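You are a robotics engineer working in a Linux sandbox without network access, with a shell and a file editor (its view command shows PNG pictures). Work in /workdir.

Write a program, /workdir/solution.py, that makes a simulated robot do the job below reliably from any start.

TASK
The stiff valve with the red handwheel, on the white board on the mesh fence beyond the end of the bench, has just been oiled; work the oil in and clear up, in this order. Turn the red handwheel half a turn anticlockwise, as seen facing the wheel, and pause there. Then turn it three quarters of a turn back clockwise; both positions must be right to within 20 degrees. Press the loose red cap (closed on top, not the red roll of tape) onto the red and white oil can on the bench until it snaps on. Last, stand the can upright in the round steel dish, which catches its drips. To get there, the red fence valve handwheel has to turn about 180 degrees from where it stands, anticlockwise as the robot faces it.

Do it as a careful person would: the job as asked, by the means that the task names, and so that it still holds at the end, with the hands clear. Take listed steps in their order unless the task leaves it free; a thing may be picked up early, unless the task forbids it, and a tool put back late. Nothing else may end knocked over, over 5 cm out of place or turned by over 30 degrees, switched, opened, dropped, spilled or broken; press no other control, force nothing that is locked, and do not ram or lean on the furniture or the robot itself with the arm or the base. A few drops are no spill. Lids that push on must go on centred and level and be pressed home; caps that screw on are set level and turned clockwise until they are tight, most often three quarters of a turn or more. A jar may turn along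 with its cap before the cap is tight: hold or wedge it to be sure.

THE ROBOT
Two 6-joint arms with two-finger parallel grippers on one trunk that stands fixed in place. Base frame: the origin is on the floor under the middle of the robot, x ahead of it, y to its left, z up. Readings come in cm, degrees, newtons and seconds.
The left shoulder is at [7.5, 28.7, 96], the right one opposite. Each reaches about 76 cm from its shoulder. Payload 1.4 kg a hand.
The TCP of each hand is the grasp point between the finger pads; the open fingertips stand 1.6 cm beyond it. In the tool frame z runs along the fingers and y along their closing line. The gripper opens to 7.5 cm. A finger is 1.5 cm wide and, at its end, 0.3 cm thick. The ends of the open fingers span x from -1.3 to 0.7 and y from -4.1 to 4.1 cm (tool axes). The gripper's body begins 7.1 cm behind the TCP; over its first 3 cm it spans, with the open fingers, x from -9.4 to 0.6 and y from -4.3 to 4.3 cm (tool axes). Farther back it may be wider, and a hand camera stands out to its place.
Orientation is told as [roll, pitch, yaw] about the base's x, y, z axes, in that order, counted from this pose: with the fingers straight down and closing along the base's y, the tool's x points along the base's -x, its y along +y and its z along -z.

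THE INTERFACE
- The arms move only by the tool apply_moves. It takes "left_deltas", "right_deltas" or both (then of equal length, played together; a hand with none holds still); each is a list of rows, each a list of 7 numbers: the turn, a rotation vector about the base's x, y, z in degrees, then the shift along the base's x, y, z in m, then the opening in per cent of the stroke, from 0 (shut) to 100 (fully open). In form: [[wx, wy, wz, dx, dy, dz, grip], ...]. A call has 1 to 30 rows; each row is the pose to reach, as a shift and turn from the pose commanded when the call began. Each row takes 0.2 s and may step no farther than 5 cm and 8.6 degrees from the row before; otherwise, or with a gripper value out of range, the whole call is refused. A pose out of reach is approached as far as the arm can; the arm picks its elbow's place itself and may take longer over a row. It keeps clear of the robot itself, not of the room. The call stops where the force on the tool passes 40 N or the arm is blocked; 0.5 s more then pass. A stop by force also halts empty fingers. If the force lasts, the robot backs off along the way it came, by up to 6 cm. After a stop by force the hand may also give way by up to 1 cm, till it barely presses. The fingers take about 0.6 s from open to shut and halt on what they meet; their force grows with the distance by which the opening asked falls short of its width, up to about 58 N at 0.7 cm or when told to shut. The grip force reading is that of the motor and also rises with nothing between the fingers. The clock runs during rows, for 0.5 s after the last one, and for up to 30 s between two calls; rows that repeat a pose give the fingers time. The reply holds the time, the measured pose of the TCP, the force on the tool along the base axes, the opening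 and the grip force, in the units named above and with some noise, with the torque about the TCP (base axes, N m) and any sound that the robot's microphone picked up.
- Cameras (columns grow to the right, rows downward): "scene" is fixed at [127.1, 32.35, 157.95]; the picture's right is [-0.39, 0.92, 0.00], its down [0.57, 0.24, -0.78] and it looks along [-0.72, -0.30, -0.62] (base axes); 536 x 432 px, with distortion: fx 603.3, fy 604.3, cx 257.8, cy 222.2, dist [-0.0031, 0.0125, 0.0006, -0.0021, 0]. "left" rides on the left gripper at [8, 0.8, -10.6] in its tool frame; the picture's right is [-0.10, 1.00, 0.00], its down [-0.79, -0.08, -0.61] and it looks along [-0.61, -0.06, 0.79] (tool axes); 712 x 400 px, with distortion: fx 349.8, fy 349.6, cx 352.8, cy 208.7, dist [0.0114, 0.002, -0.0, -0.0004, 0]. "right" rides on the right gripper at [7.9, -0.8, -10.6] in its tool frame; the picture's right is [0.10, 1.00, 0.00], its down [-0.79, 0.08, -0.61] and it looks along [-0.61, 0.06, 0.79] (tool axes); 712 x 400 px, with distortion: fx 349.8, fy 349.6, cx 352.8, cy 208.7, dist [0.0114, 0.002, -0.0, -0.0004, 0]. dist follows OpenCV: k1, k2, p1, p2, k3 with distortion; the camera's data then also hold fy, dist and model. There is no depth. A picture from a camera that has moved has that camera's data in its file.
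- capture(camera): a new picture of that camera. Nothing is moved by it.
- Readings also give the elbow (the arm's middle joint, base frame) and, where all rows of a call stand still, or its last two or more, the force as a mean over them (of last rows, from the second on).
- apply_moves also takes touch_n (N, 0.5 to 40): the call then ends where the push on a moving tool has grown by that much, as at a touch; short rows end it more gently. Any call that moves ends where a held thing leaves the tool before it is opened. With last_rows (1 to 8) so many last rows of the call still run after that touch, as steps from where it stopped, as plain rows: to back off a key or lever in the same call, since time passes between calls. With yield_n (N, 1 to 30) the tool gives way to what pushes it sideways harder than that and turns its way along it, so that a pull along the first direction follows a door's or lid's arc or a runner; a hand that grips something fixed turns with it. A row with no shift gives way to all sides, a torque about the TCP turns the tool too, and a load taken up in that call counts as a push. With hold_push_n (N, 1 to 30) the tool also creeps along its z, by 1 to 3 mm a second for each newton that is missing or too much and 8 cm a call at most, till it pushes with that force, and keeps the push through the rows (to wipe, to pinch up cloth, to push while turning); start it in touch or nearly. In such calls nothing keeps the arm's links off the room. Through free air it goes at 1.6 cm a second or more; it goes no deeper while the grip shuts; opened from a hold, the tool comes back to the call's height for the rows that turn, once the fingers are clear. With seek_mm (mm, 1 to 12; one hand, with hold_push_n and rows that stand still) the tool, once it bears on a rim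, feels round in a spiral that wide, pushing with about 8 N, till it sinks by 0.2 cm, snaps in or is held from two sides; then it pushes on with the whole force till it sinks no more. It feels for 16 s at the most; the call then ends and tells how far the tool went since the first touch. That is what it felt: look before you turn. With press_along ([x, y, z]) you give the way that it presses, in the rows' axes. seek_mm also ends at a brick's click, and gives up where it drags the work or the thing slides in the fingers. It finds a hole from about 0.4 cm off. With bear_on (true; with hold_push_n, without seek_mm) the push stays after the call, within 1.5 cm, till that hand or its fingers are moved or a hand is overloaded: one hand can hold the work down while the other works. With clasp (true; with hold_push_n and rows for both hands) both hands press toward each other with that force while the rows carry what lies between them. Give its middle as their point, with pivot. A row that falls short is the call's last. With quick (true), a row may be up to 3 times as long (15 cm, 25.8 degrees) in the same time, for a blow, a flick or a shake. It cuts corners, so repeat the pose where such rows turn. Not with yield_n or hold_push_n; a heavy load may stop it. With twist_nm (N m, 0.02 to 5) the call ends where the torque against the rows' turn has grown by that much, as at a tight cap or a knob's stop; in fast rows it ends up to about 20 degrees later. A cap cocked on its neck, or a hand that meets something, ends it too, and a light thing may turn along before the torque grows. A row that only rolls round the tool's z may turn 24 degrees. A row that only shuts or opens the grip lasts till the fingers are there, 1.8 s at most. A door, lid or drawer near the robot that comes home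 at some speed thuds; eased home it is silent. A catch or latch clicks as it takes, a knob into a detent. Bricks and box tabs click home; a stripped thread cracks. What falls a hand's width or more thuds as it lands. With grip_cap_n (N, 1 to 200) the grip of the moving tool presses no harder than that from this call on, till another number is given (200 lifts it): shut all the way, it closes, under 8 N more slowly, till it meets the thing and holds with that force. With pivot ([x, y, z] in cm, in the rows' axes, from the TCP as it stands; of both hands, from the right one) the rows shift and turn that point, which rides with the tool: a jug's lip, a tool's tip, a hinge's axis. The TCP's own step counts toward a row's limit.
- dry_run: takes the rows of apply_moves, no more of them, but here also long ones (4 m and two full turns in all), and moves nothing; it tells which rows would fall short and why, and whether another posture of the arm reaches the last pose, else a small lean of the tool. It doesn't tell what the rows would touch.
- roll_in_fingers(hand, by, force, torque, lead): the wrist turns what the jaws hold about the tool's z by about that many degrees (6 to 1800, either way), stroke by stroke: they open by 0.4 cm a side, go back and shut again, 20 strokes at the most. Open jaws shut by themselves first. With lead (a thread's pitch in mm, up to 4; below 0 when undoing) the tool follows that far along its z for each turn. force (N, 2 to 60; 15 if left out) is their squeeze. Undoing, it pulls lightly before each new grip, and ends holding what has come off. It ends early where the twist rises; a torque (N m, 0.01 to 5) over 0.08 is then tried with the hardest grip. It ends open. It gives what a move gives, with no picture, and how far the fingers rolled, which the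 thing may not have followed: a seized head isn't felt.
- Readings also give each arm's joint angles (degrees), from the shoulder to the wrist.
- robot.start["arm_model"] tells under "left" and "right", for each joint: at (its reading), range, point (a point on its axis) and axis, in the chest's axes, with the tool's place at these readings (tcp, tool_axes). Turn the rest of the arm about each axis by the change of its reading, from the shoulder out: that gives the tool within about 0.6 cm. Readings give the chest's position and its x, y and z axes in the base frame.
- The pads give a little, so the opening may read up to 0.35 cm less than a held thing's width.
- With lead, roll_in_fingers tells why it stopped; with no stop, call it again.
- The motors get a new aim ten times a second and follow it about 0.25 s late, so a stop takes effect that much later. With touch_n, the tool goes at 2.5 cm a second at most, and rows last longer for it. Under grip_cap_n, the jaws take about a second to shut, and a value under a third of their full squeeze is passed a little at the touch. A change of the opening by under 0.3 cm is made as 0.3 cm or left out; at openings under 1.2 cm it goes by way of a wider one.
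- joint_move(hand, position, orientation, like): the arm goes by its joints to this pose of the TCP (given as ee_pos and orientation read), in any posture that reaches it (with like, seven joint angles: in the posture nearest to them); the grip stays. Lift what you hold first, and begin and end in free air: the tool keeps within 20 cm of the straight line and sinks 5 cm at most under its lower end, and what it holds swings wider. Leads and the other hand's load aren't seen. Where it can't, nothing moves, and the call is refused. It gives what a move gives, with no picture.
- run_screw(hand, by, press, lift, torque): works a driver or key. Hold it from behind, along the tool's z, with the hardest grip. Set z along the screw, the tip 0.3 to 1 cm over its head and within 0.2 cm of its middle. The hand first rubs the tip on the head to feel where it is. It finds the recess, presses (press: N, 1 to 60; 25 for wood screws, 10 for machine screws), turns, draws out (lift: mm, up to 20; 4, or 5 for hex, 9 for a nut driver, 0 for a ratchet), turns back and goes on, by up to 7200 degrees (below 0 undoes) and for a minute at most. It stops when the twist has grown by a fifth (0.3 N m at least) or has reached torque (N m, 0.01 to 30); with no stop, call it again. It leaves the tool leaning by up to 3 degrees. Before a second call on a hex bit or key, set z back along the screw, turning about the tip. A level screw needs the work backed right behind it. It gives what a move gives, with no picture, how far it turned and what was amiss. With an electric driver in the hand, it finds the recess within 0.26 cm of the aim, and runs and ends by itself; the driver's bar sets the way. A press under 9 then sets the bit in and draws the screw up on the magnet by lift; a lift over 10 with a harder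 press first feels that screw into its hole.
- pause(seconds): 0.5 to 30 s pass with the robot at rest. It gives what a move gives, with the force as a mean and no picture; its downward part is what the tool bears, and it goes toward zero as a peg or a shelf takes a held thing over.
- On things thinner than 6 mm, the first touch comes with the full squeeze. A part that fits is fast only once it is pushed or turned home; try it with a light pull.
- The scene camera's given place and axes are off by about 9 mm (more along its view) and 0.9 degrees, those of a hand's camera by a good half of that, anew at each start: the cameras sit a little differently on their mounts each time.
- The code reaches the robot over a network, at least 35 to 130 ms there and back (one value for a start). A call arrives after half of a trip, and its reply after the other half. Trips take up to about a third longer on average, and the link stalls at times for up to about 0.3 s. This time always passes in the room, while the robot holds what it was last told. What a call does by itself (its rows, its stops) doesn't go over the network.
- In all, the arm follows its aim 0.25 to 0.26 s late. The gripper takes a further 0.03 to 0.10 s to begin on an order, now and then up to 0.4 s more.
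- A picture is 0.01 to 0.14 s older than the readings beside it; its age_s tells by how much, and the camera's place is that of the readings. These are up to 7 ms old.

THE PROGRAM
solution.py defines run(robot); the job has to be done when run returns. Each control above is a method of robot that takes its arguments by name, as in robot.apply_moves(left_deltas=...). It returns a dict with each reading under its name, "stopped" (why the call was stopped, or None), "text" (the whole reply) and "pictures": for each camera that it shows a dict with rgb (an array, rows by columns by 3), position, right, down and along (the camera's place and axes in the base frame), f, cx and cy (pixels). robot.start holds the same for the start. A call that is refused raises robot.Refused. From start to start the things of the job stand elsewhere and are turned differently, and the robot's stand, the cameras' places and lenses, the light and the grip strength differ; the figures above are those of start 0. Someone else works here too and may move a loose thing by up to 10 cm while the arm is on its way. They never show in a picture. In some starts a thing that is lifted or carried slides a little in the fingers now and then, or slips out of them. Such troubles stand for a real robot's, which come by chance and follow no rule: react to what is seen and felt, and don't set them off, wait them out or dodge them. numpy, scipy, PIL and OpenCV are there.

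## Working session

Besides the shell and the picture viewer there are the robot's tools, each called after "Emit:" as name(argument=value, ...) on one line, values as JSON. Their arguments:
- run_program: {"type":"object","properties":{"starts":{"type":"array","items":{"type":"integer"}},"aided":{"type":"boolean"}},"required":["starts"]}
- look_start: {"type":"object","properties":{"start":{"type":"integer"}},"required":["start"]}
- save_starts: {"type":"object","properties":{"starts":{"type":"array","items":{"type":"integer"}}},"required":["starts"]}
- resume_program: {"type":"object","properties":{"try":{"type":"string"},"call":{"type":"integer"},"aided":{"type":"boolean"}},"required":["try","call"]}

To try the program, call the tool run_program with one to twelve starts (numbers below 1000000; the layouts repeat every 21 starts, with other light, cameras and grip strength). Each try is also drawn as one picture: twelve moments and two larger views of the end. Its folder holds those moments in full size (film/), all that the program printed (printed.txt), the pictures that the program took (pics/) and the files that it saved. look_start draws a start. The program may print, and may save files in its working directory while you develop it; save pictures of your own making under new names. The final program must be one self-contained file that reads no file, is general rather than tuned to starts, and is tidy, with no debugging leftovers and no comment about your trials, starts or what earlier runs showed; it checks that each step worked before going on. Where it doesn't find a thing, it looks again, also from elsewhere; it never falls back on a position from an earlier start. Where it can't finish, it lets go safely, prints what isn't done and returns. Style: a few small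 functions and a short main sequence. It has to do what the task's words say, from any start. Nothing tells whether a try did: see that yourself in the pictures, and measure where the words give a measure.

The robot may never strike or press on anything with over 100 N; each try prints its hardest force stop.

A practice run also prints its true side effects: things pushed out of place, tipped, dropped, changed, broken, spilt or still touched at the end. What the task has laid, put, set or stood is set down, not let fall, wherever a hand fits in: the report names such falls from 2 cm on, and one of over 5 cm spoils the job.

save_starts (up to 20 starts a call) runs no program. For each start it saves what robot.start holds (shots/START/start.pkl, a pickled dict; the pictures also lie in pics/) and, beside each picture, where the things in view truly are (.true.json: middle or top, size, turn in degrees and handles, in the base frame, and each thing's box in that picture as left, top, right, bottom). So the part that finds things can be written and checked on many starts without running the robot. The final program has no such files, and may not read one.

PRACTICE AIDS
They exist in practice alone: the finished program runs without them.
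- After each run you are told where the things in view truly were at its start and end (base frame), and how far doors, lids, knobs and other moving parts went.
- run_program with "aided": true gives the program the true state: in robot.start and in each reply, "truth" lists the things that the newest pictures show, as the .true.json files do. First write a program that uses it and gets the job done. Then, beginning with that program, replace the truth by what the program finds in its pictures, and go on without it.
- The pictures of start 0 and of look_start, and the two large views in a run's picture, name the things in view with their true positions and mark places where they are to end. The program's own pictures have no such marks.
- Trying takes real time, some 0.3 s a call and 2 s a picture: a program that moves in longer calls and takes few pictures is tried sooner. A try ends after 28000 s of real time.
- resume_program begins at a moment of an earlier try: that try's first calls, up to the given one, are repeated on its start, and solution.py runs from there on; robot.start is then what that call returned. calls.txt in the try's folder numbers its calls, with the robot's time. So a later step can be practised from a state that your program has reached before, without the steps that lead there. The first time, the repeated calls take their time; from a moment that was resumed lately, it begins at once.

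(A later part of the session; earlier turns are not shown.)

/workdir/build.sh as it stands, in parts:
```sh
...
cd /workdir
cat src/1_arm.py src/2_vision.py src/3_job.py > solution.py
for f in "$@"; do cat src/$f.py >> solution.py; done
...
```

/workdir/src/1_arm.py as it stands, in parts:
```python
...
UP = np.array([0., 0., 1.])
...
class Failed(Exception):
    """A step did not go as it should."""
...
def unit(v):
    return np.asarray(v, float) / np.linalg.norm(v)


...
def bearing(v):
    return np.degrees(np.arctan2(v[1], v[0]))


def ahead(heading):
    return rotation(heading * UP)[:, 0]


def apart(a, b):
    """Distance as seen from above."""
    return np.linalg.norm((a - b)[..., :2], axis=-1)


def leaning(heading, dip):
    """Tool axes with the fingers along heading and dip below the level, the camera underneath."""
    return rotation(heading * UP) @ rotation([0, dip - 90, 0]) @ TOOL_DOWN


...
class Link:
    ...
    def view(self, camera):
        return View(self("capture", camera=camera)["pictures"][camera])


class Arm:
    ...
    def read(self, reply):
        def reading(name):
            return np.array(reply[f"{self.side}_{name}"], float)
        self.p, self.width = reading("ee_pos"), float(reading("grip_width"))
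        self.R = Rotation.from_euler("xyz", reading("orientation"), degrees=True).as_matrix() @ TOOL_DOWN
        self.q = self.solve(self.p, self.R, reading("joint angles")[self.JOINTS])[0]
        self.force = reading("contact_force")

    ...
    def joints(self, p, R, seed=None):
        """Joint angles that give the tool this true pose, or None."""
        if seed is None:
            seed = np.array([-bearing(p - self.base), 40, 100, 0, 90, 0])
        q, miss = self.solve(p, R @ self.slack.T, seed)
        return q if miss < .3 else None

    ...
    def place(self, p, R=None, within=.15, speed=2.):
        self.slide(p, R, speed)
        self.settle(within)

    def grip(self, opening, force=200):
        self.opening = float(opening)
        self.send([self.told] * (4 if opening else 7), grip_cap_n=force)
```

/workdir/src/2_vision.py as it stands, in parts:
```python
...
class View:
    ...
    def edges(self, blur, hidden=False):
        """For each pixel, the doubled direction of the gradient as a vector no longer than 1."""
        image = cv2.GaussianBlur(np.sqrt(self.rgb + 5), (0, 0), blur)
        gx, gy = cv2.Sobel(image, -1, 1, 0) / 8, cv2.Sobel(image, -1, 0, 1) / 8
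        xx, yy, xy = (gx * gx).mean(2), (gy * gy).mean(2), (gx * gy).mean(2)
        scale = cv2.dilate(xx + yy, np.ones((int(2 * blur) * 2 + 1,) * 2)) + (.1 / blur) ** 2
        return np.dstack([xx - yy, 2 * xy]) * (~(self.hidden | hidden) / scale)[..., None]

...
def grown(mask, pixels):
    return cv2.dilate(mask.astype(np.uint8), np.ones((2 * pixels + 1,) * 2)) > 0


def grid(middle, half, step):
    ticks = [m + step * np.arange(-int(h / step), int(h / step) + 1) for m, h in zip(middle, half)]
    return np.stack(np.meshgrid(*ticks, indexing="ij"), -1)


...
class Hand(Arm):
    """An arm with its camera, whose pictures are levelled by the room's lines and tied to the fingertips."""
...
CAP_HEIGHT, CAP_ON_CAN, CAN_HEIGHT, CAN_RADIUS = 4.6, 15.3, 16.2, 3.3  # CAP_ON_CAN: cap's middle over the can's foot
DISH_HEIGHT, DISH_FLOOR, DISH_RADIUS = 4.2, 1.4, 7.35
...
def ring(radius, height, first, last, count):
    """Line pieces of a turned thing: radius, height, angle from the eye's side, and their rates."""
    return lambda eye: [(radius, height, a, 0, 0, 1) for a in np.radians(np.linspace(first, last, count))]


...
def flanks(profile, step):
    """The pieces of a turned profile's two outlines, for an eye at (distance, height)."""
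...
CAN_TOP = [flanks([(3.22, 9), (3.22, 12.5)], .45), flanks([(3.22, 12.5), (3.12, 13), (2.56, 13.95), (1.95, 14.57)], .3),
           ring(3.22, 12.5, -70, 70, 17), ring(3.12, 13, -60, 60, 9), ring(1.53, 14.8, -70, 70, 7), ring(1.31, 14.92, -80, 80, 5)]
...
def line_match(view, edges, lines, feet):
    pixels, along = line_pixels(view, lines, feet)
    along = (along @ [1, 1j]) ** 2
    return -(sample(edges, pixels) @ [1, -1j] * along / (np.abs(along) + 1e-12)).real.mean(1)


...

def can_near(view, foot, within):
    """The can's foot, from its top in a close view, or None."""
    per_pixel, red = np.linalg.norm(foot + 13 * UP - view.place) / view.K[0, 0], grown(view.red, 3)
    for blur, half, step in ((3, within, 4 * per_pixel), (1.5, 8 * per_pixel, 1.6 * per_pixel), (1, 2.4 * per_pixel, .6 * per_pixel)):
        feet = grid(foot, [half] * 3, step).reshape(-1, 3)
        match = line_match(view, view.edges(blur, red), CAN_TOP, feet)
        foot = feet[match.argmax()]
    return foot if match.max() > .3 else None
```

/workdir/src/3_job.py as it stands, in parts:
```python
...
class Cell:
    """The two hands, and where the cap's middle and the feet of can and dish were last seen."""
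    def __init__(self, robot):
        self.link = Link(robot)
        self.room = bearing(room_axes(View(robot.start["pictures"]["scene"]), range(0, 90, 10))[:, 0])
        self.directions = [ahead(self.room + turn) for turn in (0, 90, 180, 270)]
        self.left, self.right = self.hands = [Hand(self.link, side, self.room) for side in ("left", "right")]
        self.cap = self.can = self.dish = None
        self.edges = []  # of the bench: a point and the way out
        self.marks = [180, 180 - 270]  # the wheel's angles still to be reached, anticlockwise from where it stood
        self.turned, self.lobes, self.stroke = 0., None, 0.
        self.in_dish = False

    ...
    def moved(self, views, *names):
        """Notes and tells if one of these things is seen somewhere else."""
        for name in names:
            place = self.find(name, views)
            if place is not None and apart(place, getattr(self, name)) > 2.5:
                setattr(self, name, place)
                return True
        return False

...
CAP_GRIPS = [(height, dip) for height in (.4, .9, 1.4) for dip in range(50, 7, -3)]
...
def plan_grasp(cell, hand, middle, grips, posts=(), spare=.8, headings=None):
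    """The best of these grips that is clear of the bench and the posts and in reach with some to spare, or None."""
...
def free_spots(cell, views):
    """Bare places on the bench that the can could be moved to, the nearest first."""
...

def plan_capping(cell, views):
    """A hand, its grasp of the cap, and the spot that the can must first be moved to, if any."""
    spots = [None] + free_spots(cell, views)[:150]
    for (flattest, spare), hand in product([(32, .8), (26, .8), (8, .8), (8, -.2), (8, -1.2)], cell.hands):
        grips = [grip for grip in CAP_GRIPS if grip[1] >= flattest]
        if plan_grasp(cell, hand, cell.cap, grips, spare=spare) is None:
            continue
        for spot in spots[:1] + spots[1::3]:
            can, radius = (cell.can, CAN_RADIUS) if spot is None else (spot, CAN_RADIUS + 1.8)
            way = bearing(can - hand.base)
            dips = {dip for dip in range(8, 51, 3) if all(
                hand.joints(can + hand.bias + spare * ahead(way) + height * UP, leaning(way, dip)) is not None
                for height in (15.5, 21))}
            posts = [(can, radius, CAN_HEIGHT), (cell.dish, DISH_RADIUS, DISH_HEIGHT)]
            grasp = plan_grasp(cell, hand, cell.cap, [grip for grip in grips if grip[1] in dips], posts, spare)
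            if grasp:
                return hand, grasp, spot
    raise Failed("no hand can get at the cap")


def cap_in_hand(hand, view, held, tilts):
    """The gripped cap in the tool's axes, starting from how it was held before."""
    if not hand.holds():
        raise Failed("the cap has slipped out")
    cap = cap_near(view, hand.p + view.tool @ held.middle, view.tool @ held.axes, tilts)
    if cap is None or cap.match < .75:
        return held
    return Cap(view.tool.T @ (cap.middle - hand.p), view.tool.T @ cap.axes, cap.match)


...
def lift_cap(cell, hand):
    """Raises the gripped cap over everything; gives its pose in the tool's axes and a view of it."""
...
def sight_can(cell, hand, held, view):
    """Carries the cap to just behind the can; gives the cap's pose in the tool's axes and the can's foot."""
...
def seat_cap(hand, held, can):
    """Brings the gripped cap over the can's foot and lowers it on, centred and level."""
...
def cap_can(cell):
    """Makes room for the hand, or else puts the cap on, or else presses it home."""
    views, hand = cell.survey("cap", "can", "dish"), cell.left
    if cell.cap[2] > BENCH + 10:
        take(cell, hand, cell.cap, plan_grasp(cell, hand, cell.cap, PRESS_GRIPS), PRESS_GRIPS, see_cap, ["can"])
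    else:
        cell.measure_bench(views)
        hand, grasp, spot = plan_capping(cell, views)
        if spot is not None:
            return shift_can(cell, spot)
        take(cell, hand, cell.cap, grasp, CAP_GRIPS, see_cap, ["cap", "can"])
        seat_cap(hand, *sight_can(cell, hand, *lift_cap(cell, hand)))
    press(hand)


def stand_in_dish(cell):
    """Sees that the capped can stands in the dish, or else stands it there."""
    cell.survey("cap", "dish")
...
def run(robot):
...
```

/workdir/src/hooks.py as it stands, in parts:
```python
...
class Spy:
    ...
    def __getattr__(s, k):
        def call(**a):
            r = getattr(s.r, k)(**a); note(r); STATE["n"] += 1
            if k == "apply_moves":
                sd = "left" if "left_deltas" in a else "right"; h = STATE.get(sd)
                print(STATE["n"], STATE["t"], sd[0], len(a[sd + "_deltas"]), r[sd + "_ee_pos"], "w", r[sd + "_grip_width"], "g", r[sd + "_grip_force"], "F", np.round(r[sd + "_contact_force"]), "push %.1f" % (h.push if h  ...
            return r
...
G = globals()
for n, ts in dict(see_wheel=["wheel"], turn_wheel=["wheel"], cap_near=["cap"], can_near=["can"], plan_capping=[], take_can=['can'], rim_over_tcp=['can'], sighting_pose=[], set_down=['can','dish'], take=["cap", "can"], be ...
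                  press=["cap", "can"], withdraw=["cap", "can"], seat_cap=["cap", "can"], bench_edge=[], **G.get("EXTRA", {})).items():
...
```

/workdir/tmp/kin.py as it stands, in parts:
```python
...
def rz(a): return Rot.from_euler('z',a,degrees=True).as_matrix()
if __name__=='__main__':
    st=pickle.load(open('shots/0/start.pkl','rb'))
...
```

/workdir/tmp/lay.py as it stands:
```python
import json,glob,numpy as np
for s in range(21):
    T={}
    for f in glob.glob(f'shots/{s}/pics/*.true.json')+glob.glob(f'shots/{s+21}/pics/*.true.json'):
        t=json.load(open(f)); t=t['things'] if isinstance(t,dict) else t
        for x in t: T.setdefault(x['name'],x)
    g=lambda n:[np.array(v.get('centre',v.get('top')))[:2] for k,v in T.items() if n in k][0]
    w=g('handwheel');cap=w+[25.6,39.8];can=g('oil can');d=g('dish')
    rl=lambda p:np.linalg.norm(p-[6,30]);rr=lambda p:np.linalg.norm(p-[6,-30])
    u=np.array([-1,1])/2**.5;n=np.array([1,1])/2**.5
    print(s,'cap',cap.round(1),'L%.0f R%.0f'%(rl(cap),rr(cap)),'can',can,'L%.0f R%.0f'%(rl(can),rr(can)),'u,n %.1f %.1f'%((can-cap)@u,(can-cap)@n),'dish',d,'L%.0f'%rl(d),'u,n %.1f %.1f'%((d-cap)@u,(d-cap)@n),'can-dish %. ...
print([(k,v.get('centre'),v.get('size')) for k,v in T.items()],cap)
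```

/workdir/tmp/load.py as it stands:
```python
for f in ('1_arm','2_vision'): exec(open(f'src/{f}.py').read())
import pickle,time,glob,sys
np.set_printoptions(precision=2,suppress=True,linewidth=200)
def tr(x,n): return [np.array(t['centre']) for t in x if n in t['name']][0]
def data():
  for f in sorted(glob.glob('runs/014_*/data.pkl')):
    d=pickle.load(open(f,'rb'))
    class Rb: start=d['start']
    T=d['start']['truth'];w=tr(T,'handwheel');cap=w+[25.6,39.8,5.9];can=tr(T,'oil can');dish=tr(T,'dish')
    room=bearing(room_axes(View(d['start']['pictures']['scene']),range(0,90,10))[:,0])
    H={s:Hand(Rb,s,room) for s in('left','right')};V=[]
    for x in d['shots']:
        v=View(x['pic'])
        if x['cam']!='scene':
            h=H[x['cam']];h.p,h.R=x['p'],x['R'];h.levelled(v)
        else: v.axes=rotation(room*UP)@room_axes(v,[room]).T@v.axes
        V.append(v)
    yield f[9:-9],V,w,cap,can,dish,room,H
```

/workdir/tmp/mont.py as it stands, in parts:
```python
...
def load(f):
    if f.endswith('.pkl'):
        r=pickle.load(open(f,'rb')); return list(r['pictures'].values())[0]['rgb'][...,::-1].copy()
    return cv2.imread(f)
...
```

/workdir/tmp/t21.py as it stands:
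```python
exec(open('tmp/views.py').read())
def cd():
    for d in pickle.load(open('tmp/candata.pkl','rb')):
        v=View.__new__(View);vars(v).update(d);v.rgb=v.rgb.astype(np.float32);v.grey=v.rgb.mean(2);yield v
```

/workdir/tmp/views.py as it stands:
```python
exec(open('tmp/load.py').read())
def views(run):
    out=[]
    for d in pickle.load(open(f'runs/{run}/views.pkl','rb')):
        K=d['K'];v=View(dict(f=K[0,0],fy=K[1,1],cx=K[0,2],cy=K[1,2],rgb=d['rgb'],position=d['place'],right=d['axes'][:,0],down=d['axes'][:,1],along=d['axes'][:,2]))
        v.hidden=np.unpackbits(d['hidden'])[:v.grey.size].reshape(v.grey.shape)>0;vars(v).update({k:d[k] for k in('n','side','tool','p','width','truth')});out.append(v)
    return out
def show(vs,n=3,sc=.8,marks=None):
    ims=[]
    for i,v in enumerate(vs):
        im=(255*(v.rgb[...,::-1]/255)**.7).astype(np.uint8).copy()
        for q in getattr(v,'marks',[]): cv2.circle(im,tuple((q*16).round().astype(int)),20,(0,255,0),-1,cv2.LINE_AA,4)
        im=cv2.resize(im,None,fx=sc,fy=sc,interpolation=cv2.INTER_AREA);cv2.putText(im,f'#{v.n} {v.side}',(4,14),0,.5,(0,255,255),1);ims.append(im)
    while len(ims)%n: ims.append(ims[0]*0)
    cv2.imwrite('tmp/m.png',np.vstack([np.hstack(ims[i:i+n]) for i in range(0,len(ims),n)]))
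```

Emit:
resume_program(try="020_start29", call=23, aided=true)

```text
start 29: the program ran to its end; ended at 48 s after 30 calls; force stops 0; side effects: oil spray/cap is still touched; picture: runs/024_start29/film.png
truly, at the start (base frame, cm): red fence valve handwheel middle [44.5, -27.8, 68.4], turned to 360.0 degrees (shut 0.0, open 1440.0); penetrating oil can middle [63.3, 24.8, 80.1], turned -87.0 degrees; steel parts dish middle [57.1, 37.6, 74.1], turned -45.0 degrees; red tie tab middle [56.1, -29.5, 76.9], turned to -0.0 degrees (shut 0.0, open 25.0)
truly, at the end (base frame, cm): red fence valve handwheel middle [44.5, -27.8, 68.4], turned to 360.0 degrees (shut 0.0, open 1440.0); penetrating oil can middle [63.3, 24.8, 80.1], turned -87.0 degrees; steel parts dish middle [57.1, 37.6, 74.1], turned -45.0 degrees; lid middle [77.5, 29.4, 104.2], turned 136.0 degrees; brass test port cap middle [82.9, 18.9, 78.9], turned 135.0 degrees; green bench valve handwheel middle [90.9, 42.1, 80.6], turned to 0.0 degrees (shut 0.0, open 1440.0); insulating tape middle [98.3, 31.8, 72.9], turned 135.0 degrees; white valve adapter middle [78.8, 54.7, 74.8], turned -150.0 degrees
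truly, parts that move: red fence valve handwheel turns from 0 (shut) to 1440 (open) degrees: 360 at the start, 360 to 360 on the way, 360 at the end; red tie tab turns from 0 (shut) to 25 (open) degrees: -0 at the start, -0 to -0 on the way, -0 at the end; yellow cable tie tail turns from 0 (shut) to 30 (open) degrees: -0 at the start, -0 to -0 on the way, -0 at the end; green bench valve handwheel turns from 0 (shut) to 1440 (open) degrees: 0 at the start, 0 to 0 on the way, 0 at the end
 q [  0.1  34.9  91.1 -25.3  89.3   0.2] goal-q [-0.1  1.1 -1.1  0.3  0.7 -0.2] p [69.2 29.7 99.4] true-read [-0.3 -0.3 -0.4] turn [6.3 0.2 1.3] F [-7.5 -0.9  0.4]
 q [ 0.2 49.7 56.1 -6.2 89.4  0.2] goal-q [-0.2  1.3 -1.1  1.2  0.6 -0.2] p [ 76.3  29.6 103.8] true-read [-0.3 -0.4 -0.4] turn [6.3 0.1 1.3] F [-12.9  -0.9  -2. ]
 q [ 0.2 54.7 46.5 -1.6 89.4  0.2] goal-q [-0.2  1.3 -1.5  1.6  0.6 -0.2] p [ 77.7  29.6 104.1] true-read [-0.3 -0.4 -0.5] turn [6.3 0.1 1.4] F [-13.3  -0.8  -3.3]
 q [ 0.2 56.6 41.6  1.4 89.4  0.2] goal-q [-0.2  1.4 -1.6  1.6  0.6 -0.2] p [ 78.1  29.6 104.7] true-read [-0.3 -0.4 -0.5] turn [6.3 0.2 1.3] F [-9.3 -0.4 -1.7]
 q [ 0.1 58.2 37.5  3.9 89.3  0.2] goal-q [-0.1  1.8 -2.5  2.1  0.7 -0.2] p [ 78.4  29.7 105.2] true-read [-0.3 -0.4 -0.5] turn [6.2 0.1 1.4] F [-13.5  -0.6  -3.2]
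 q [ 0.1 60.7 31.3  7.5 89.4  0.2] goal-q [-0.1  1.3 -1.3  1.5  0.6 -0.2] p [ 78.7  29.7 105.8] true-read [-0.3 -0.4 -0.6] turn [6.2 0.1 1.4] F [-11.7  -0.7  -2.5]
 q [ 0.1 62.3 27.2 10.  89.5  0.2] goal-q [-0.1  1.7 -2.2  2.   0.5 -0.2] p [ 78.8  29.7 106.2] true-read [-0.3 -0.4 -0.5] turn [6.3 0.2 1.4] F [-9.7 -0.3 -2.7]
 q [ 0.1 64.1 22.5 12.9 89.4  0.2] goal-q [-0.1  1.9 -2.5  2.1  0.6 -0.2] p [ 78.8  29.7 106.7] true-read [-0.2 -0.4 -0.5] turn [6.2 0.1 1.4] F [-9.2 -0.1 -0.8]
 q [ 0.1 65.1 19.8 14.7 89.5  0.2] goal-q [-0.1  2.9 -4.8  3.3  0.5 -0.2] p [ 78.8  29.7 106.9] true-read [-0.3 -0.4 -0.5] turn [6.3 0.1 1.4] F [-4.5  0.1 -0.7]
 q [ 0.1 64.5 25.4 11.3 89.4  0.2] goal-q [-0.1 -0.5 -0.4  0.7  0.6 -0.2] p [ 79.   29.7 104.5] true-read [-0.2 -0.4 -0.8] turn [6.4 0.3 1.1] F [13.3 -0.9  0.8]
 q [ 0.1 60.5 35.4  5.5 89.5  0.2] goal-q [-0.1 -0.5 -0.4  0.5  0.5 -0.2] p [ 78.7  29.7 103.4] true-read [-0.2 -0.3 -0.7] turn [6.3 0.3 1.1] F [16.4  0.4  1.7]
 q [ 0.1 56.8 45.  -0.3 89.5  0.2] goal-q [-0.1 -0.8 -0.   0.3  0.5 -0.2] p [ 78.   29.8 102.3] true-read [-0.3 -0.4 -0.7] turn [6.4 0.2 1.1] F [ 7.4 -1.1  0.7]
 q [ 0.  51.7 54.9 -5.4 89.4  0.2] goal-q [-0.  -0.7  0.1  0.4  0.6 -0.2] p [ 76.6  29.8 102.1] true-read [-0.3 -0.4 -0.7] turn [6.4 0.3 1.3] F [12.2 -0.6  0.8]
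 q [ 0.  54.7 45.7 -1.3 89.4  0.2] goal-q [-0.   1.3 -0.7  1.3  0.6 -0.2] p [ 77.8  29.8 104.7] true-read [-0.3 -0.4 -0.5] turn [6.2 0.1 1.4] F [-10.8  -0.2  -2. ]
```

```bash
cd /workdir; cat tmp/candata.py tmp/t25.py; ls runs | grep -c .; nproc
```

```text
exec(open('tmp/views.py').read())
import re
D=[]
for f in sorted(glob.glob('runs/01[6789]_start*/log.txt')+glob.glob('runs/02*_start*/log.txt')):
    run=f.split('/')[1];ns=[int(m) for m in re.findall(r'#(\d+) can_near',open(f).read())]
    for v in views(run):
        if v.n in ns and v.width<7 and 'cap' in v.truth:
            c=np.array(v.truth['cap']['centre']);can=np.array(v.truth['can']['centre'])
            cap=cap_near(v,v.p-.6*UP)
            if cap is None or cap.match<.8: continue
            v.run=run;v.foot=can-8.1*UP+cap.middle-c;v.far=apart(v.foot,v.place);v.rgb=v.rgb.astype(np.uint8);del v.grey
            D.append(vars(v))
pickle.dump(D,open('tmp/candata.pkl','wb'));print(len(D))
exec(open('tmp/t21.py').read())
rng=np.random.default_rng(0);R=[]
for v in cd():
    far=v.far>18;w=ahead(bearing(v.foot-v.place))
    def go(f,within):
        r=can_near(v,f,within,-1);return r,line_match(v,v.edges(1,grown(v.red,3)),CAN_TOP,r[None])[0]
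    r,m=go(v.foot+rng.uniform(-1,1,3)*(1.8 if far else .6),2.2 if far else .8)
    r2,m2=go(v.foot+ahead(rng.uniform(0,360))*rng.uniform(5,8),2.2) if far else (r,0)
    R.append([far,(r-v.foot)@w,(r-v.foot)@np.cross(UP,w),(r-v.foot)[2],m,m2,np.linalg.norm(r2-v.foot)])
R=np.array(R);print(R[R[:,0]>0][:,1:]);N=R[R[:,0]==0];print(N.mean(0),N.std(0),np.abs(N).max(0),N[:,4].min())
62
2
```

```bash
cd /workdir; sed -i "s#runs/02\*_start\*/log.txt#runs/020_start*/log.txt#" tmp/candata.py; python3 tmp/candata.py; cat tmp/t21.py; cat > tmp/t36.py <<'E'
exec(open('tmp/t21.py').read())
def can_near2(view, foot, within, lines=None, prior=0, least=.3):
    lines=lines or CAN_TOP
    sight = foot + 13 * UP - view.place
    pixel, red = np.linalg.norm(sight) / view.K[0, 0], grown(view.red, 3)
    across = unit(np.cross(sight, UP))
    steps = pixel * np.array([across, unit(np.cross(across, sight)), 4 * unit(sight)])
    guess, wide = foot, within / pixel
    for blur, half, step in ((3, (wide, wide, wide / 4), 3), (1.2, (6, 6, wide / 3), 1), (1, (1.2, 1.2, 1.2), .4)):
        feet = foot + grid(np.zeros(3), half, step).reshape(-1, 3) @ steps
        match = line_match(view, view.edges(blur, red), lines, feet)-prior*np.minimum(((feet-guess)**2).sum(1),6)
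        foot = feet[match.argmax()]
        steps[2]=4*pixel*unit(foot + 13 * UP - view.place)
    return foot,match.max()
if __name__=='__main__':
  for v in cd():
    if v.far<18: continue
    rng=np.random.default_rng(0);w=ahead(bearing(v.foot-v.place));o=[]
    for k in range(3):
        f=v.foot+rng.uniform(-1,1,3)*1.3;t=time.time()
        r,m=can_near2(v,f,2.5);o.append('%5.1f %4.1f %4.1f m%.2f'%((r-v.foot)@w,(r-v.foot)@np.cross(UP,w),(r-v.foot)[2],m))
    print(v.run,v.n,'%.0f'%v.far,' | '.join(o),'%.2fs'%(time.time()-t))
E
python3 tmp/t36.py
```

```text
72
exec(open('tmp/views.py').read())
def cd():
    for d in pickle.load(open('tmp/candata.pkl','rb')):
        v=View.__new__(View);vars(v).update(d);v.rgb=v.rgb.astype(np.float32);v.grey=v.rgb.mean(2);yield v
016_start0 32 23   0.3  0.2 -0.0 m0.56 |   0.3  0.2 -0.0 m0.56 |   0.4  0.1 -0.1 m0.55 0.14s
016_start1 29 23   0.0 -0.1  0.0 m0.39 |  -0.0 -0.1  0.1 m0.39 |  -0.0 -0.1  0.0 m0.39 0.14s
016_start5 33 23   0.2  0.2 -0.1 m0.55 |   0.1  0.2 -0.1 m0.55 |   0.1  0.1 -0.1 m0.54 0.13s
017_start0 31 22   0.3  0.2 -0.0 m0.51 |   0.2  0.2  0.0 m0.51 |   0.2  0.1  0.0 m0.51 0.16s
017_start1 31 22   0.0 -0.1 -0.1 m0.38 |   0.1 -0.1 -0.1 m0.39 |  -0.0 -0.1  0.0 m0.39 0.14s
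017_start4 76 24   0.0 -0.0  0.0 m0.44 |   0.1 -0.0 -0.0 m0.44 |   0.0 -0.0  0.0 m0.44 0.15s
017_start5 33 22   0.3  0.2 -0.3 m0.52 |   0.3  0.2 -0.3 m0.53 |   0.2  0.2 -0.2 m0.53 0.14s
018_start23 69 24   0.2  0.1 -0.2 m0.56 |   0.2  0.2 -0.1 m0.56 |   0.3  0.1 -0.2 m0.56 0.13s
018_start23 136 23   0.1  0.2 -0.1 m0.41 |   0.1  0.2 -0.1 m0.41 |   0.1  0.2 -0.1 m0.41 0.14s
018_start27 62 23   0.2  0.0 -0.1 m0.57 |   0.2  0.0 -0.1 m0.56 |   0.1  0.0 -0.1 m0.56 0.13s
018_start28 33 24   0.2 -0.0  0.0 m0.43 |   0.3  0.0  0.0 m0.44 |   0.2 -0.0  0.0 m0.43 0.14s
018_start29 34 22   0.2 -0.1 -0.1 m0.58 |   0.3 -0.1 -0.1 m0.58 |   0.3 -0.1 -0.1 m0.58 0.14s
018_start30 33 23   0.2  0.2 -0.1 m0.61 |   0.2  0.2 -0.2 m0.60 |   0.2  0.2 -0.1 m0.61 0.17s
018_start32 67 22   0.1 -0.1 -0.1 m0.50 |   0.2 -0.1 -0.1 m0.50 |   0.2 -0.1 -0.1 m0.50 0.17s
018_start33 33 22   0.3 -0.1 -0.2 m0.47 |   0.3 -0.1 -0.2 m0.47 |   0.3 -0.1 -0.2 m0.46 0.17s
018_start34 33 23   0.1 -0.0 -0.1 m0.45 |   0.1 -0.0 -0.2 m0.45 |   0.1 -0.0 -0.2 m0.45 0.15s
019_start23 73 24   0.3  0.1 -0.1 m0.45 |   0.2  0.1 -0.1 m0.45 |   0.2  0.1 -0.1 m0.45 0.15s
019_start29 29 22   0.2 -0.0 -0.2 m0.57 |   0.2 -0.0 -0.2 m0.57 |   0.3 -0.0 -0.2 m0.57 0.13s
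019_start35 78 23   0.3 -0.1 -0.1 m0.51 |   0.2 -0.1 -0.1 m0.51 |   0.2 -0.1 -0.1 m0.51 0.13s
019_start36 31 23   0.1  0.0 -0.0 m0.29 |   0.2  0.0 -0.0 m0.29 |   0.1  0.0 -0.0 m0.29 0.14s
019_start36 82 22   0.2  0.0 -0.1 m0.29 |   0.3  0.0 -0.2 m0.29 |   0.3  0.0 -0.2 m0.30 0.16s
019_start36 138 22   0.2 -0.1 -0.1 m0.48 |   0.2 -0.1 -0.0 m0.48 |   0.2 -0.1 -0.1 m0.48 0.14s
019_start37 73 24   0.3  0.0 -0.1 m0.42 |   0.4  0.0 -0.2 m0.41 |   0.3  0.0 -0.1 m0.42 0.13s
019_start40 29 23   0.2 -0.1 -0.1 m0.55 |   0.2 -0.1 -0.0 m0.55 |   0.2 -0.1 -0.1 m0.55 0.13s
019_start41 71 22  -0.2  0.2  0.0 m0.37 |  -0.1  0.2 -0.0 m0.37 |  -0.0  0.2 -0.0 m0.37 0.14s
020_start29 29 21   0.3  0.1 -0.2 m0.56 |   0.3  0.0 -0.2 m0.56 |   0.3  0.0 -0.2 m0.56 0.13s
020_start36 32 22   0.2  0.1 -0.2 m0.32 |   0.2  0.1 -0.2 m0.32 |   0.2  0.0 -0.1 m0.33 0.14s
020_start36 37 22   1.5  1.1  0.5 m0.09 |   1.0  0.2  2.3 m0.11 |   2.0  0.4  1.7 m0.12 0.13s
020_start36 43 22   0.2  0.1 -0.0 m0.31 |   0.4  0.1 -0.1 m0.31 |   0.1  0.1 -0.0 m0.31 0.15s
020_start36 49 22   0.1  0.1 -0.1 m0.29 |   0.3  0.1 -0.1 m0.30 |   0.3  0.1 -0.1 m0.30 0.13s
020_start36 101 23   0.4  0.0 -0.3 m0.49 |   0.3  0.0 -0.2 m0.49 |   0.3  0.0 -0.2 m0.49 0.13s
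020_start36 167 23   0.4  0.2 -0.2 m0.44 |   0.4  0.2 -0.1 m0.45 |   0.3  0.1 -0.1 m0.44 0.13s
020_start36 226 22   0.3 -0.2 -0.2 m0.49 |   0.2 -0.2 -0.1 m0.50 |   0.2 -0.2 -0.1 m0.50 0.13s
020_start38 29 25   0.0  0.1  0.0 m0.37 |   2.5 -0.2  0.0 m0.39 |   2.6 -0.2  0.0 m0.39 0.14s
```

```bash
cd /workdir; cat > tmp/t37.py <<'E'
__name__='x'
exec(open('tmp/t36.py').read())
D=list(cd());F=[]
for v in D:
    if v.far>18:
        r,m=can_near2(v,v.foot,1,prior=.02)
        if m>.33:F.append((v,v.edges(1,grown(v.red,3)),r))
def sc(line): return np.mean([line_match(v,e,[line],f[None])[0] for v,e,f in F])
print([(r,round(sc(flanks([(r,15.2),(r,16)],.2)),2)) for r in np.arange(.55,.95,.05).round(2)])
print([(h,round(sc(ring(.72,h,125,235,5)),2)) for h in np.arange(15.8,16.6,.1).round(2)])
print([(h,round(sc(ring(.72,h,-55,55,5)),2)) for h in np.arange(15.8,16.6,.1).round(2)])
print([round(sc(l),2) for l in CAN_TOP])
for r in (1.45,1.55,1.65,1.75):print(r,[(h,round(sc(flanks([(r,h),(r,h+.15)],.1)),2)) for h in np.arange(14.5,15.1,.1).round(2)])
E
python3 tmp/t37.py | sed 's/np.float64//g; s/[()]//g'
```

```text
[0.55, -0.08, 0.6, -0.04, 0.65, -0.01, 0.7, 0.03, 0.75, 0.08, 0.8, 0.14, 0.85, 0.12, 0.9, 0.04]
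[15.8, 0.0, 15.9, 0.04, 16.0, 0.23, 16.1, 0.17, 16.2, 0.04, 16.3, 0.01, 16.4, 0.02, 16.5, 0.01, 16.6, 0.0]
[15.8, 0.11, 15.9, 0.31, 16.0, 0.24, 16.1, 0.04, 16.2, -0.02, 16.3, -0.01, 16.4, 0.03, 16.5, 0.05, 16.6, 0.04]
[0.36, 0.42, 0.78, 0.45, 0.28, 0.46]
1.45 [14.5, -0.06, 14.6, -0.04, 14.7, 0.01, 14.8, 0.04, 14.9, 0.05, 15.0, 0.02]
1.55 [14.5, -0.04, 14.6, -0.03, 14.7, 0.02, 14.8, 0.04, 14.9, 0.06, 15.0, 0.05]
1.65 [14.5, 0.02, 14.6, 0.02, 14.7, 0.06, 14.8, 0.1, 14.9, 0.09, 15.0, 0.04]
1.75 [14.5, 0.01, 14.6, 0.01, 14.7, -0.01, 14.8, -0.02, 14.9, -0.01, 15.0, -0.01]
```

```bash
cd /workdir; cat > tmp/t38.py <<'E'
__name__='x'
exec(open('tmp/t36.py').read())
import re
num=lambda s:np.array(s.split(),float)
P=[];N=[]
for v in cd():
    w=ahead(bearing(v.foot-v.place));loc=lambda d:[d@w,d@np.cross(UP,w),d[2]]
    if v.far<18:
        r,m=can_near2(v,v.foot+.2*w+np.random.uniform(-.2,.2,3),.5,prior=.02);N.append(loc(r-v.foot)+[m]);continue
    if v.run<'017':continue
    can=cap=b=None
    for l in open(f'runs/{v.run}/log.txt'):
        m=re.search(r'#(\d+) ',l)
        if not m: continue
        if int(m[1])>=v.n:break
        if (m:=re.search(r'find can -> \[(.*?)\]',l)) and fresh: can=num(m[1])
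        if (m:=re.search(r'find cap -> \[(.*?)\]',l)): capl=num(m[1]);fresh=True
        if 'plan_capping' in l: cap0,can0=capl,can;b=None
        if (m:=re.search(r'cap_near -> Cap\(\[(.*?)\]',l)) and b is None and num(m[1])[2]<80: b=num(m[1])-cap0
    P.append(loc(can0+b-v.foot))
P=np.array(P);print(P.T);print(P.mean(0),P.std(0));N=np.array(N);print(N.T);print(N[N[:,3]>.3].mean(0),N[N[:,3]>.3].std(0))
E
python3 tmp/t38.py
```

```text
[[ 0.1   0.64  0.28  0.41  0.28  0.37  0.54  0.41  0.43  0.84  0.68  0.59  0.38  0.33  0.7   1.33  0.75  0.42  0.75 -0.19  0.39  0.07  0.75  0.8   0.78  0.8   0.85  0.53  0.44  0.36  0.25]
 [-0.28  0.1  -0.16 -0.32 -0.77 -0.53 -0.13  0.36  0.08  0.18 -0.35 -0.03 -0.37 -0.65  0.33  0.78 -0.14 -0.4  -0.28 -0.91 -0.34 -0.69  0.33 -0.22 -0.28 -0.24 -0.15 -0.26 -0.28 -0.21 -0.26]
 [ 0.07 -0.19  0.1  -0.16  0.03  0.16  0.05  0.26 -0.13  0.12  0.11  0.04 -0.04 -0.02 -0.2   0.11  0.11  0.13  0.11 -0.18  0.22 -0.08 -0.23  0.05  0.02  0.14  0.09  0.03  0.09  0.14 -0.11]]
[ 0.52 -0.2   0.03] [0.29 0.35 0.13]
[[ 0.13 -0.09  0.02 -0.11  0.1  -0.02 -0.04  0.01  0.   -0.04 -0.14 -0.25 -0.07 -0.05 -0.13 -0.12 -0.06 -0.11 -0.   -0.15 -0.15 -0.03 -0.14  0.11 -0.02 -0.11  0.04  0.07 -0.1   0.44  0.    0.05
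   0.03  0.04 -0.09  0.06  0.09  0.02]
 [ 0.04 -0.01  0.04 -0.06 -0.07 -0.06 -0.03  0.06  0.01 -0.05  0.01 -0.02 -0.09  0.02  0.02 -0.07 -0.02  0.06 -0.03  0.02 -0.04  0.08  0.07  0.07  0.08  0.1  -0.05  0.02  0.08 -0.08  0.01 -0.03
   0.03 -0.09 -0.04  0.02  0.06 -0.05]
 [ 0.02  0.08 -0.03  0.31 -0.09  0.06 -0.01  0.07  0.06  0.07  0.1   0.08  0.06 -0.02  0.03  0.15  0.05  0.11  0.27 -0.03  0.09 -0.    0.02  0.01  0.06  0.12  0.01  0.1  -0.05  0.02  0.03  0.05
   0.07 -0.05  0.11 -0.01  0.08  0.05]
 [ 0.16  0.21  0.37  0.34  0.18  0.37  0.39  0.38  0.35  0.36  0.39  0.37  0.36  0.34  0.39  0.4   0.28  0.36  0.27  0.37  0.37  0.37  0.32  0.45  0.37  0.38  0.15  0.3   0.36  0.34  0.31  0.44
   0.39  0.37  0.42  0.13  0.22  0.33]]
[-0.04  0.    0.05  0.37] [0.12 0.06 0.07 0.03]
```

```bash
cd /workdir; cat tmp/t17.py; ls runs/014_* -d | wc -l; ls -d runs/014_*
```

```text
exec(open('tmp/load.py').read());exec(open('src/3_job.py').read())
ims=[]
for name,V,w,cap,can,dish,room,H in data():
    c=Cell.__new__(Cell);c.room=room;c.directions=[ahead(room+t) for t in(0,90,180,270)];c.left,c.right=c.hands=[H['left'],H['right']];c.edges=[]
    vs=V[1:4]
    for n in('cap','can','dish'): setattr(c,n,c.find(n,vs))
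    c.measure_bench(vs);t=time.time();sp=free_spots(c,vs)
    try: h,g,spot=plan_capping(c,vs);r=(h.side,'sw%.0f'%(g.heading-bearing(cap-h.base)),g.dip,float(g.offset[2]),None if spot is None else (spot-c.can)[:2])
    except Failed as e: r=e
    print(name,(c.cap-cap)[:2],(c.can-can)[:2],(c.dish-dish)[:2],len(sp),r,'%.1fs'%(time.time()-t))
    if name in('start4','start6','start0'):
        v=V[3];im=v.rgb[...,::-1].astype(np.uint8).copy()
        for q in v.pixels(np.array(sp)): cv2.circle(im,tuple(q.astype(int)),1,(0,255,0),-1)
        ims.append(cv2.resize(im,(600,480)))
cv2.imwrite('tmp/m.png',np.hstack(ims))
11
runs/014_start0
runs/014_start1
runs/014_start11
runs/014_start2
runs/014_start3
runs/014_start4
runs/014_start5
runs/014_start6
runs/014_start7
runs/014_start8
runs/014_start9
```

```bash
cd /workdir; python3 - <<'E'
def sub(f,a,b):
    s=open(f).read(); assert s.count(a)==1,(f,a); open(f,'w').write(s.replace(a,b))
V,J='src/2_vision.py','src/3_job.py'
s=open(V).read()
s=s[:s.index('def can_near(')]+'''def can_near(view, guess, within):
    """The can's foot, from its top in a close view, or None; of like fits the one nearer the guess wins."""
    foot, red = guess, grown(view.red, 3)
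    for blur, across, along, step in ((3, 1, 1, 3), (1.2, .17, 1.3, 1), (1, .035, .14, .4)):
        sight = foot + 13 * UP - view.place
        pixel, side = np.linalg.norm(sight) / view.K[0, 0], unit(np.cross(sight, UP))
        halves = np.maximum(within / pixel * np.array([across, across, along / 4]), 3 * step)
        feet = foot + grid(np.zeros(3), halves, step).reshape(-1, 3) * pixel @ [side, np.cross(side, unit(sight)), 4 * unit(sight)]
        match = line_match(view, view.edges(blur, red), CAN_TOP, feet)
        best = (match - .02 * np.minimum(((feet - guess) ** 2).sum(1), 6)).argmax()
        foot = feet[best]
    return foot if match[best] > .27 else None
'''
open(V,'w').write(s)
s=open(J).read()
a,b=s.index('def plan_capping('),s.index('def cap_in_hand(')
s=s[:a]+'''def seating_dips(hand, can, spare):
    """The dips at which the hand reaches over the can with this much to spare."""
    way = bearing(can - hand.base)
    spots = [can + hand.bias + spare * ahead(way) + height * UP for height in (15.5, 21)]
    return {dip for dip in range(8, 51, 3) if all(hand.joints(spot, leaning(way, dip)) is not None for spot in spots)}


def plan_capping(cell, views):
    """A hand, its grasp of the cap, and the spot that the can must first be moved to, if any.

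    Steep grips press best, and a stretched arm is least sure of its place."""
    spots = [None] + free_spots(cell, views)[:180:3]
    wishes = [(32, 2), (32, .8), (26, .8), (8, .8), (8, -.2), (8, -1.2)]  # flattest dip, reach to spare at the cap
    for spare_at_can, (flattest, spare), hand in product((2.4, .5), wishes, cell.hands):
        grips = [grip for grip in CAP_GRIPS if grip[1] >= flattest]
        for spot in spots if plan_grasp(cell, hand, cell.cap, grips, spare=spare) else []:
            can, radius = (cell.can, CAN_RADIUS) if spot is None else (spot, CAN_RADIUS + 1.8)
            dips = seating_dips(hand, can, spare_at_can)
            posts = [(can, radius, CAN_HEIGHT), (cell.dish, DISH_RADIUS, DISH_HEIGHT)]
            grasp = plan_grasp(cell, hand, cell.cap, [grip for grip in grips if grip[1] in dips], posts, spare)
            if grasp:
                return hand, grasp, spot
    raise Failed("no hand can get at the cap")


'''+s[b:]
open(J,'w').write(s)
E
cat > tmp/t39.py <<'E'
exec(open('tmp/t21.py').read())
rng=np.random.default_rng(0);R=[];t=time.time()
for v in cd():
    far=v.far>18;w=ahead(bearing(v.foot-v.place))
    for k in range(2):
        r=can_near(v,v.foot+rng.uniform(-1,1,3)*(1.2 if far else .3),2.5 if far else .5)
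        r2=can_near(v,v.foot+ahead(rng.uniform(0,360))*rng.uniform(5,8),2.5) if far else None
        R.append([far,r2 is not None]+([np.nan]*3 if r is None else [(r-v.foot)@w,(r-v.foot)@np.cross(UP,w),(r-v.foot)[2]]))
R=np.array(R,float)
for f in (1,0):
    N=R[R[:,0]==f];print(len(N),'false',N[:,1].sum(),'none',np.isnan(N[:,2]).sum(),np.nanmean(N[:,2:],0),np.nanstd(N[:,2:],0),np.nanmax(np.abs(N[:,2:]),0))
print(time.time()-t)
E
python3 tmp/t39.py; grep -h bench_edge runs/019_start3[5-9]/log.txt | head -6 | cut -c1-100; grep -h "find cap" runs/019_start35/log.txt | head -1 | cut -c1-100
```

```text
68 false 5.0 none 2 [ 0.18  0.04 -0.09] [0.13 0.11 0.08] [0.36 0.22 0.25]
76 false 0.0 none 14 [-0.04  0.    0.06] [0.12 0.05 0.07] [0.45 0.09 0.33]
24.54701042175293
   7.6 #7 bench_edge -> None  | 
   7.6 #7 bench_edge -> [61.23  3.99 72.  ]  | 
  52.0 #50 bench_edge -> None  | 
  52.0 #50 bench_edge -> [61.32  4.02 72.  ]  | 
   7.7 #7 bench_edge -> None  | 
   7.7 #7 bench_edge -> [64.75 -0.25 72.  ]  | 
   7.6 #7 find cap -> [66.6   9.23 74.3 ]  | can=[61.2, 15.2, 80.1] dish=[50.3, 29.9, 74.1]
```

```bash
cd /workdir; cat > tmp/t40.py <<'E'
exec(open('tmp/load.py').read());exec(open('src/3_job.py').read())
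import subprocess,re
st=pickle.load(open('shots/0/start.pkl','rb'))
class Rb: start=st
def bare(views,points): return np.ones(points.shape[:2],bool)
for l in subprocess.run(['python3','tmp/lay.py'],capture_output=True,text=True).stdout.splitlines()[:21]:
    cap,can,dish=[np.array(x.split(),float) for x in re.findall(r'\[(.*?)\]',l)]
    c=Cell.__new__(Cell);c.left,c.right=c.hands=[Hand(Rb,s,45) for s in('left','right')]
    c.cap,c.can,c.dish=np.r_[cap,74.3],np.r_[can,72],np.r_[dish,72];c.edges=[(np.r_[cap-5.3,72],ahead(225))]
    t=time.time()
    try:
        h,g,spot=plan_capping(c,None);r=(h.side,'sw%.0f'%(g.heading-bearing(c.cap-h.base)),g.dip,float(g.offset[2]),None if spot is None else (spot-c.can)[:2],'elbow',h.joints(c.cap+g.offset,leaning(g.heading,g.dip))[2].round())
    except Failed as e: r=e
    print(l.split()[0],*r,'%.1fs'%(time.time()-t))
E
python3 tmp/t40.py
```

```text
0 right sw0 32 0.4 None elbow 45.0 1.7s
1 left sw0 41 0.4 None elbow 50.0 0.4s
2 left sw30 35 0.9 [1.5 3. ] elbow 44.0 0.8s
3 left sw10 35 0.9 [3.  4.5] elbow 45.0 2.7s
4 left sw10 35 0.9 [0. 9.] elbow 45.0 2.3s
5 left sw0 41 0.4 None elbow 50.0 0.3s
6 left sw20 47 0.4 [4.5 6. ] elbow 47.0 0.3s
7 left sw30 35 0.4 None elbow 47.0 0.4s
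8 left sw10 41 0.4 None elbow 48.0 0.3s
9 left sw10 41 0.4 None elbow 46.0 0.4s
10 left sw10 47 0.4 None elbow 51.0 0.1s
11 left sw10 35 0.9 [1.5 7.5] elbow 45.0 2.1s
12 left sw30 35 0.9 None elbow 44.0 0.5s
13 left sw0 41 0.4 None elbow 48.0 0.3s
14 left sw10 47 0.4 [3.  7.5] elbow 51.0 0.5s
15 left sw0 35 0.9 None elbow 47.0 1.2s
16 left sw10 35 0.9 [0.  7.5] elbow 45.0 2.8s
17 right sw0 11 0.4 None elbow 32.0 8.3s
18 right sw0 11 0.4 None elbow 32.0 8.4s
19 left sw20 47 0.4 None elbow 47.0 0.1s
20 left sw0 35 0.9 [1.5 9. ] elbow 47.0 3.2s
```

```bash
cd /workdir; grep "find " runs/020_start38/log.txt | sed -n '7,14p' | cut -c1-130; cat runs/01[89]_*/log.txt runs/020_*/log.txt | grep "find " | python3 -c "
import sys,re,numpy as np
R={}
for l in sys.stdin:
    m=re.search(r'find (\w+) -> \[(.*?)\]',l)
    if not m: continue
    t=re.search(m[1]+r'=\[(.*?)\]',l)
    if t: R.setdefault(m[1],[]).append(np.linalg.norm((np.array(m[2].split(),float)-np.array(t[1].split(','),float))[:2]))
for k,v in R.items(): print(k,len(v),np.percentile(v,[50,90,97,100]).round(2))"
```

```text
  83.8 #70 find cap -> [72.88  1.91 74.3 ]  | cap=[72.7, 0.9, 74.3] can=[65.3, 12.0, 80.1] dish=[51.7, 26.8, 74.1]
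  83.8 #70 find can -> [65.63 13.18 72.  ]  | cap=[72.7, 0.9, 74.3] can=[65.3, 12.0, 80.1] dish=[51.7, 26.8, 74.1]
  83.8 #70 find dish -> [51.28 26.66 72.  ]  | cap=[72.7, 0.9, 74.3] can=[65.3, 12.0, 80.1] dish=[51.7, 26.8, 74.1]
  92.5 #74 find can -> [67.  15.5 72. ]  | cap=[72.7, 0.9, 74.3] can=[65.3, 12.0, 80.1] dish=[51.7, 26.8, 74.1]
  98.0 #79 find cap -> [72.95  1.95 74.3 ]  | cap=[72.7, 0.9, 74.3] can=[65.3, 12.0, 80.1] dish=[51.7, 26.8, 74.1]
  98.0 #79 find can -> [65.75 13.05 72.  ]  | cap=[72.7, 0.9, 74.3] can=[65.3, 12.0, 80.1] dish=[51.7, 26.8, 74.1]
  98.0 #79 find dish -> [51.21 26.53 72.  ]  | cap=[72.7, 0.9, 74.3] can=[65.3, 12.0, 80.1] dish=[51.7, 26.8, 74.1]
 109.7 #83 find cap -> [72.82  0.93 74.3 ]  | cap=[72.7, 0.9, 74.3] can=[65.3, 12.0, 80.1] dish=[51.7, 26.8, 74.1]
can 191 [0.76 1.5  1.77 3.89]
dish 161 [0.67 1.32 1.68 2.34]
cap 144 [0.45 1.08 1.44 1.76]
```

```bash
cd /workdir; python3 - <<'E'
def sub(f,a,b):
    s=open(f).read(); assert s.count(a)==1,(f,a); open(f,'w').write(s.replace(a,b))
V,J='src/2_vision.py','src/3_job.py'
sub(J,'''            if place is not None and apart(place, getattr(self, name)) > 2.5:
                setattr(self, name, place)
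''','''            if place is not None and apart(place, getattr(self, name)) > self.tolerance:
                setattr(self, name, place)
                self.tolerance += .5  # so that views which merely disagree can't stall the job
''')
sub(J,'''        self.edges = []  # of the bench: a point and the way out
''','''        self.tolerance = 2.5  # a thing seen farther than this from its place has been moved
        self.edges = []  # of the bench: a point and the way out
''')
sub(J,'''        seat_cap(hand, *sight_can(cell, hand, *lift_cap(cell, hand)))
''','''        try:
            seat_cap(hand, *sight_can(cell, hand, *lift_cap(cell, hand)))
        except Failed:
            if not cell.link.snapped:
                raise
''')
sub('src/hooks.py',", sighting_pose=[]","")
sub('src/hooks.py','''"w", r[sd + "_grip_width"]''','''"e%.0f" % r[sd + "_joint angles"][3], "w", r[sd + "_grip_width"]''')
E
./build.sh hooks
```

```text
1161 solution.py
```

Emit:
run_program(starts=[38,36], aided=true)

```text
start 38: the program ran to its end; ended at 339 s after 270 calls; force stops 0; side effects: none; picture: runs/025_start38/film.png
truly, at the start (base frame, cm): red fence valve handwheel middle [48.0, -38.4, 68.4], turned to 360.0 degrees (shut 0.0, open 1440.0); penetrating oil can middle [65.3, 12.0, 80.1], turned -120.0 degrees; steel parts dish middle [51.7, 26.8, 74.1], turned 63.0 degrees; red tie tab middle [59.6, -40.2, 76.9], turned to -0.0 degrees (shut 0.0, open 25.0)
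truly, at the end (base frame, cm): red fence valve handwheel middle [48.0, -38.4, 68.4], turned to 205.5 degrees (shut 0.0, open 1440.0); penetrating oil can middle [50.8, 25.4, 81.5], turned -108.0 degrees; steel parts dish middle [51.7, 26.8, 74.1], turned 63.0 degrees; lid middle [50.8, 25.4, 88.7], turned 157.0 degrees
truly, parts that move: red fence valve handwheel turns from 0 (shut) to 1440 (open) degrees: 360 at the start, 205.5 to 539.2 on the way, 205.5 at the end; red tie tab turns from 0 (shut) to 25 (open) degrees: -0 at the start, -0 to -0 on the way, -0 at the end; yellow cable tie tail turns from 0 (shut) to 30 (open) degrees: -0 at the start, -0 to -0 on the way, -0 at the end; green bench valve handwheel turns from 0 (shut) to 1440 (open) degrees: 0 at the start, 0 to 0 on the way, 0 at the end; fittings drawer slides from 0 (shut) to 340 (open) mm: 0 at the start, 0 to 0 on the way, 0 at the end
Starting over: things have been moved.
Starting over: things have been moved.
All done.

start 36: the program ran to its end; ended at 254 s after 206 calls; force stops 0; side effects: none; picture: runs/025_start36/film.png
truly, at the start (base frame, cm): red fence valve handwheel middle [44.5, -34.8, 68.4], turned to 360.0 degrees (shut 0.0, open 1440.0); penetrating oil can middle [57.6, 21.8, 80.1], turned -131.0 degrees; steel parts dish middle [62.7, 36.3, 74.1], turned -140.0 degrees
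truly, at the end (base frame, cm): red fence valve handwheel middle [44.5, -34.8, 68.4], turned to 269.3 degrees (shut 0.0, open 1440.0); penetrating oil can middle [62.9, 36.5, 81.5], turned -111.0 degrees; steel parts dish middle [62.7, 36.3, 74.1], turned -139.0 degrees; lid middle [62.9, 36.5, 88.7], turned 168.0 degrees; red tie tab middle [56.1, -36.6, 76.9], turned to -0.0 degrees (shut 0.0, open 25.0)
truly, parts that move: red fence valve handwheel turns from 0 (shut) to 1440 (open) degrees: 360 at the start, 269.3 to 540.1 on the way, 269.3 at the end; red tie tab turns from 0 (shut) to 25 (open) degrees: -0 at the start, -0 to -0 on the way, -0 at the end; yellow cable tie tail turns from 0 (shut) to 30 (open) degrees: -0 at the start, -0 to -0 on the way, -0 at the end; green bench valve handwheel turns from 0 (shut) to 1440 (open) degrees: 0 at the start, 0 to 0 on the way, 0 at the end; fittings drawer slides from 0 (shut) to 340 (open) mm: 0 at the start, 0 to 0 on the way, 0 at the end
Starting over: stopped in row 5 (left hand): the held thing left the tool; the commanded pose is now the measured one.
All done.
```

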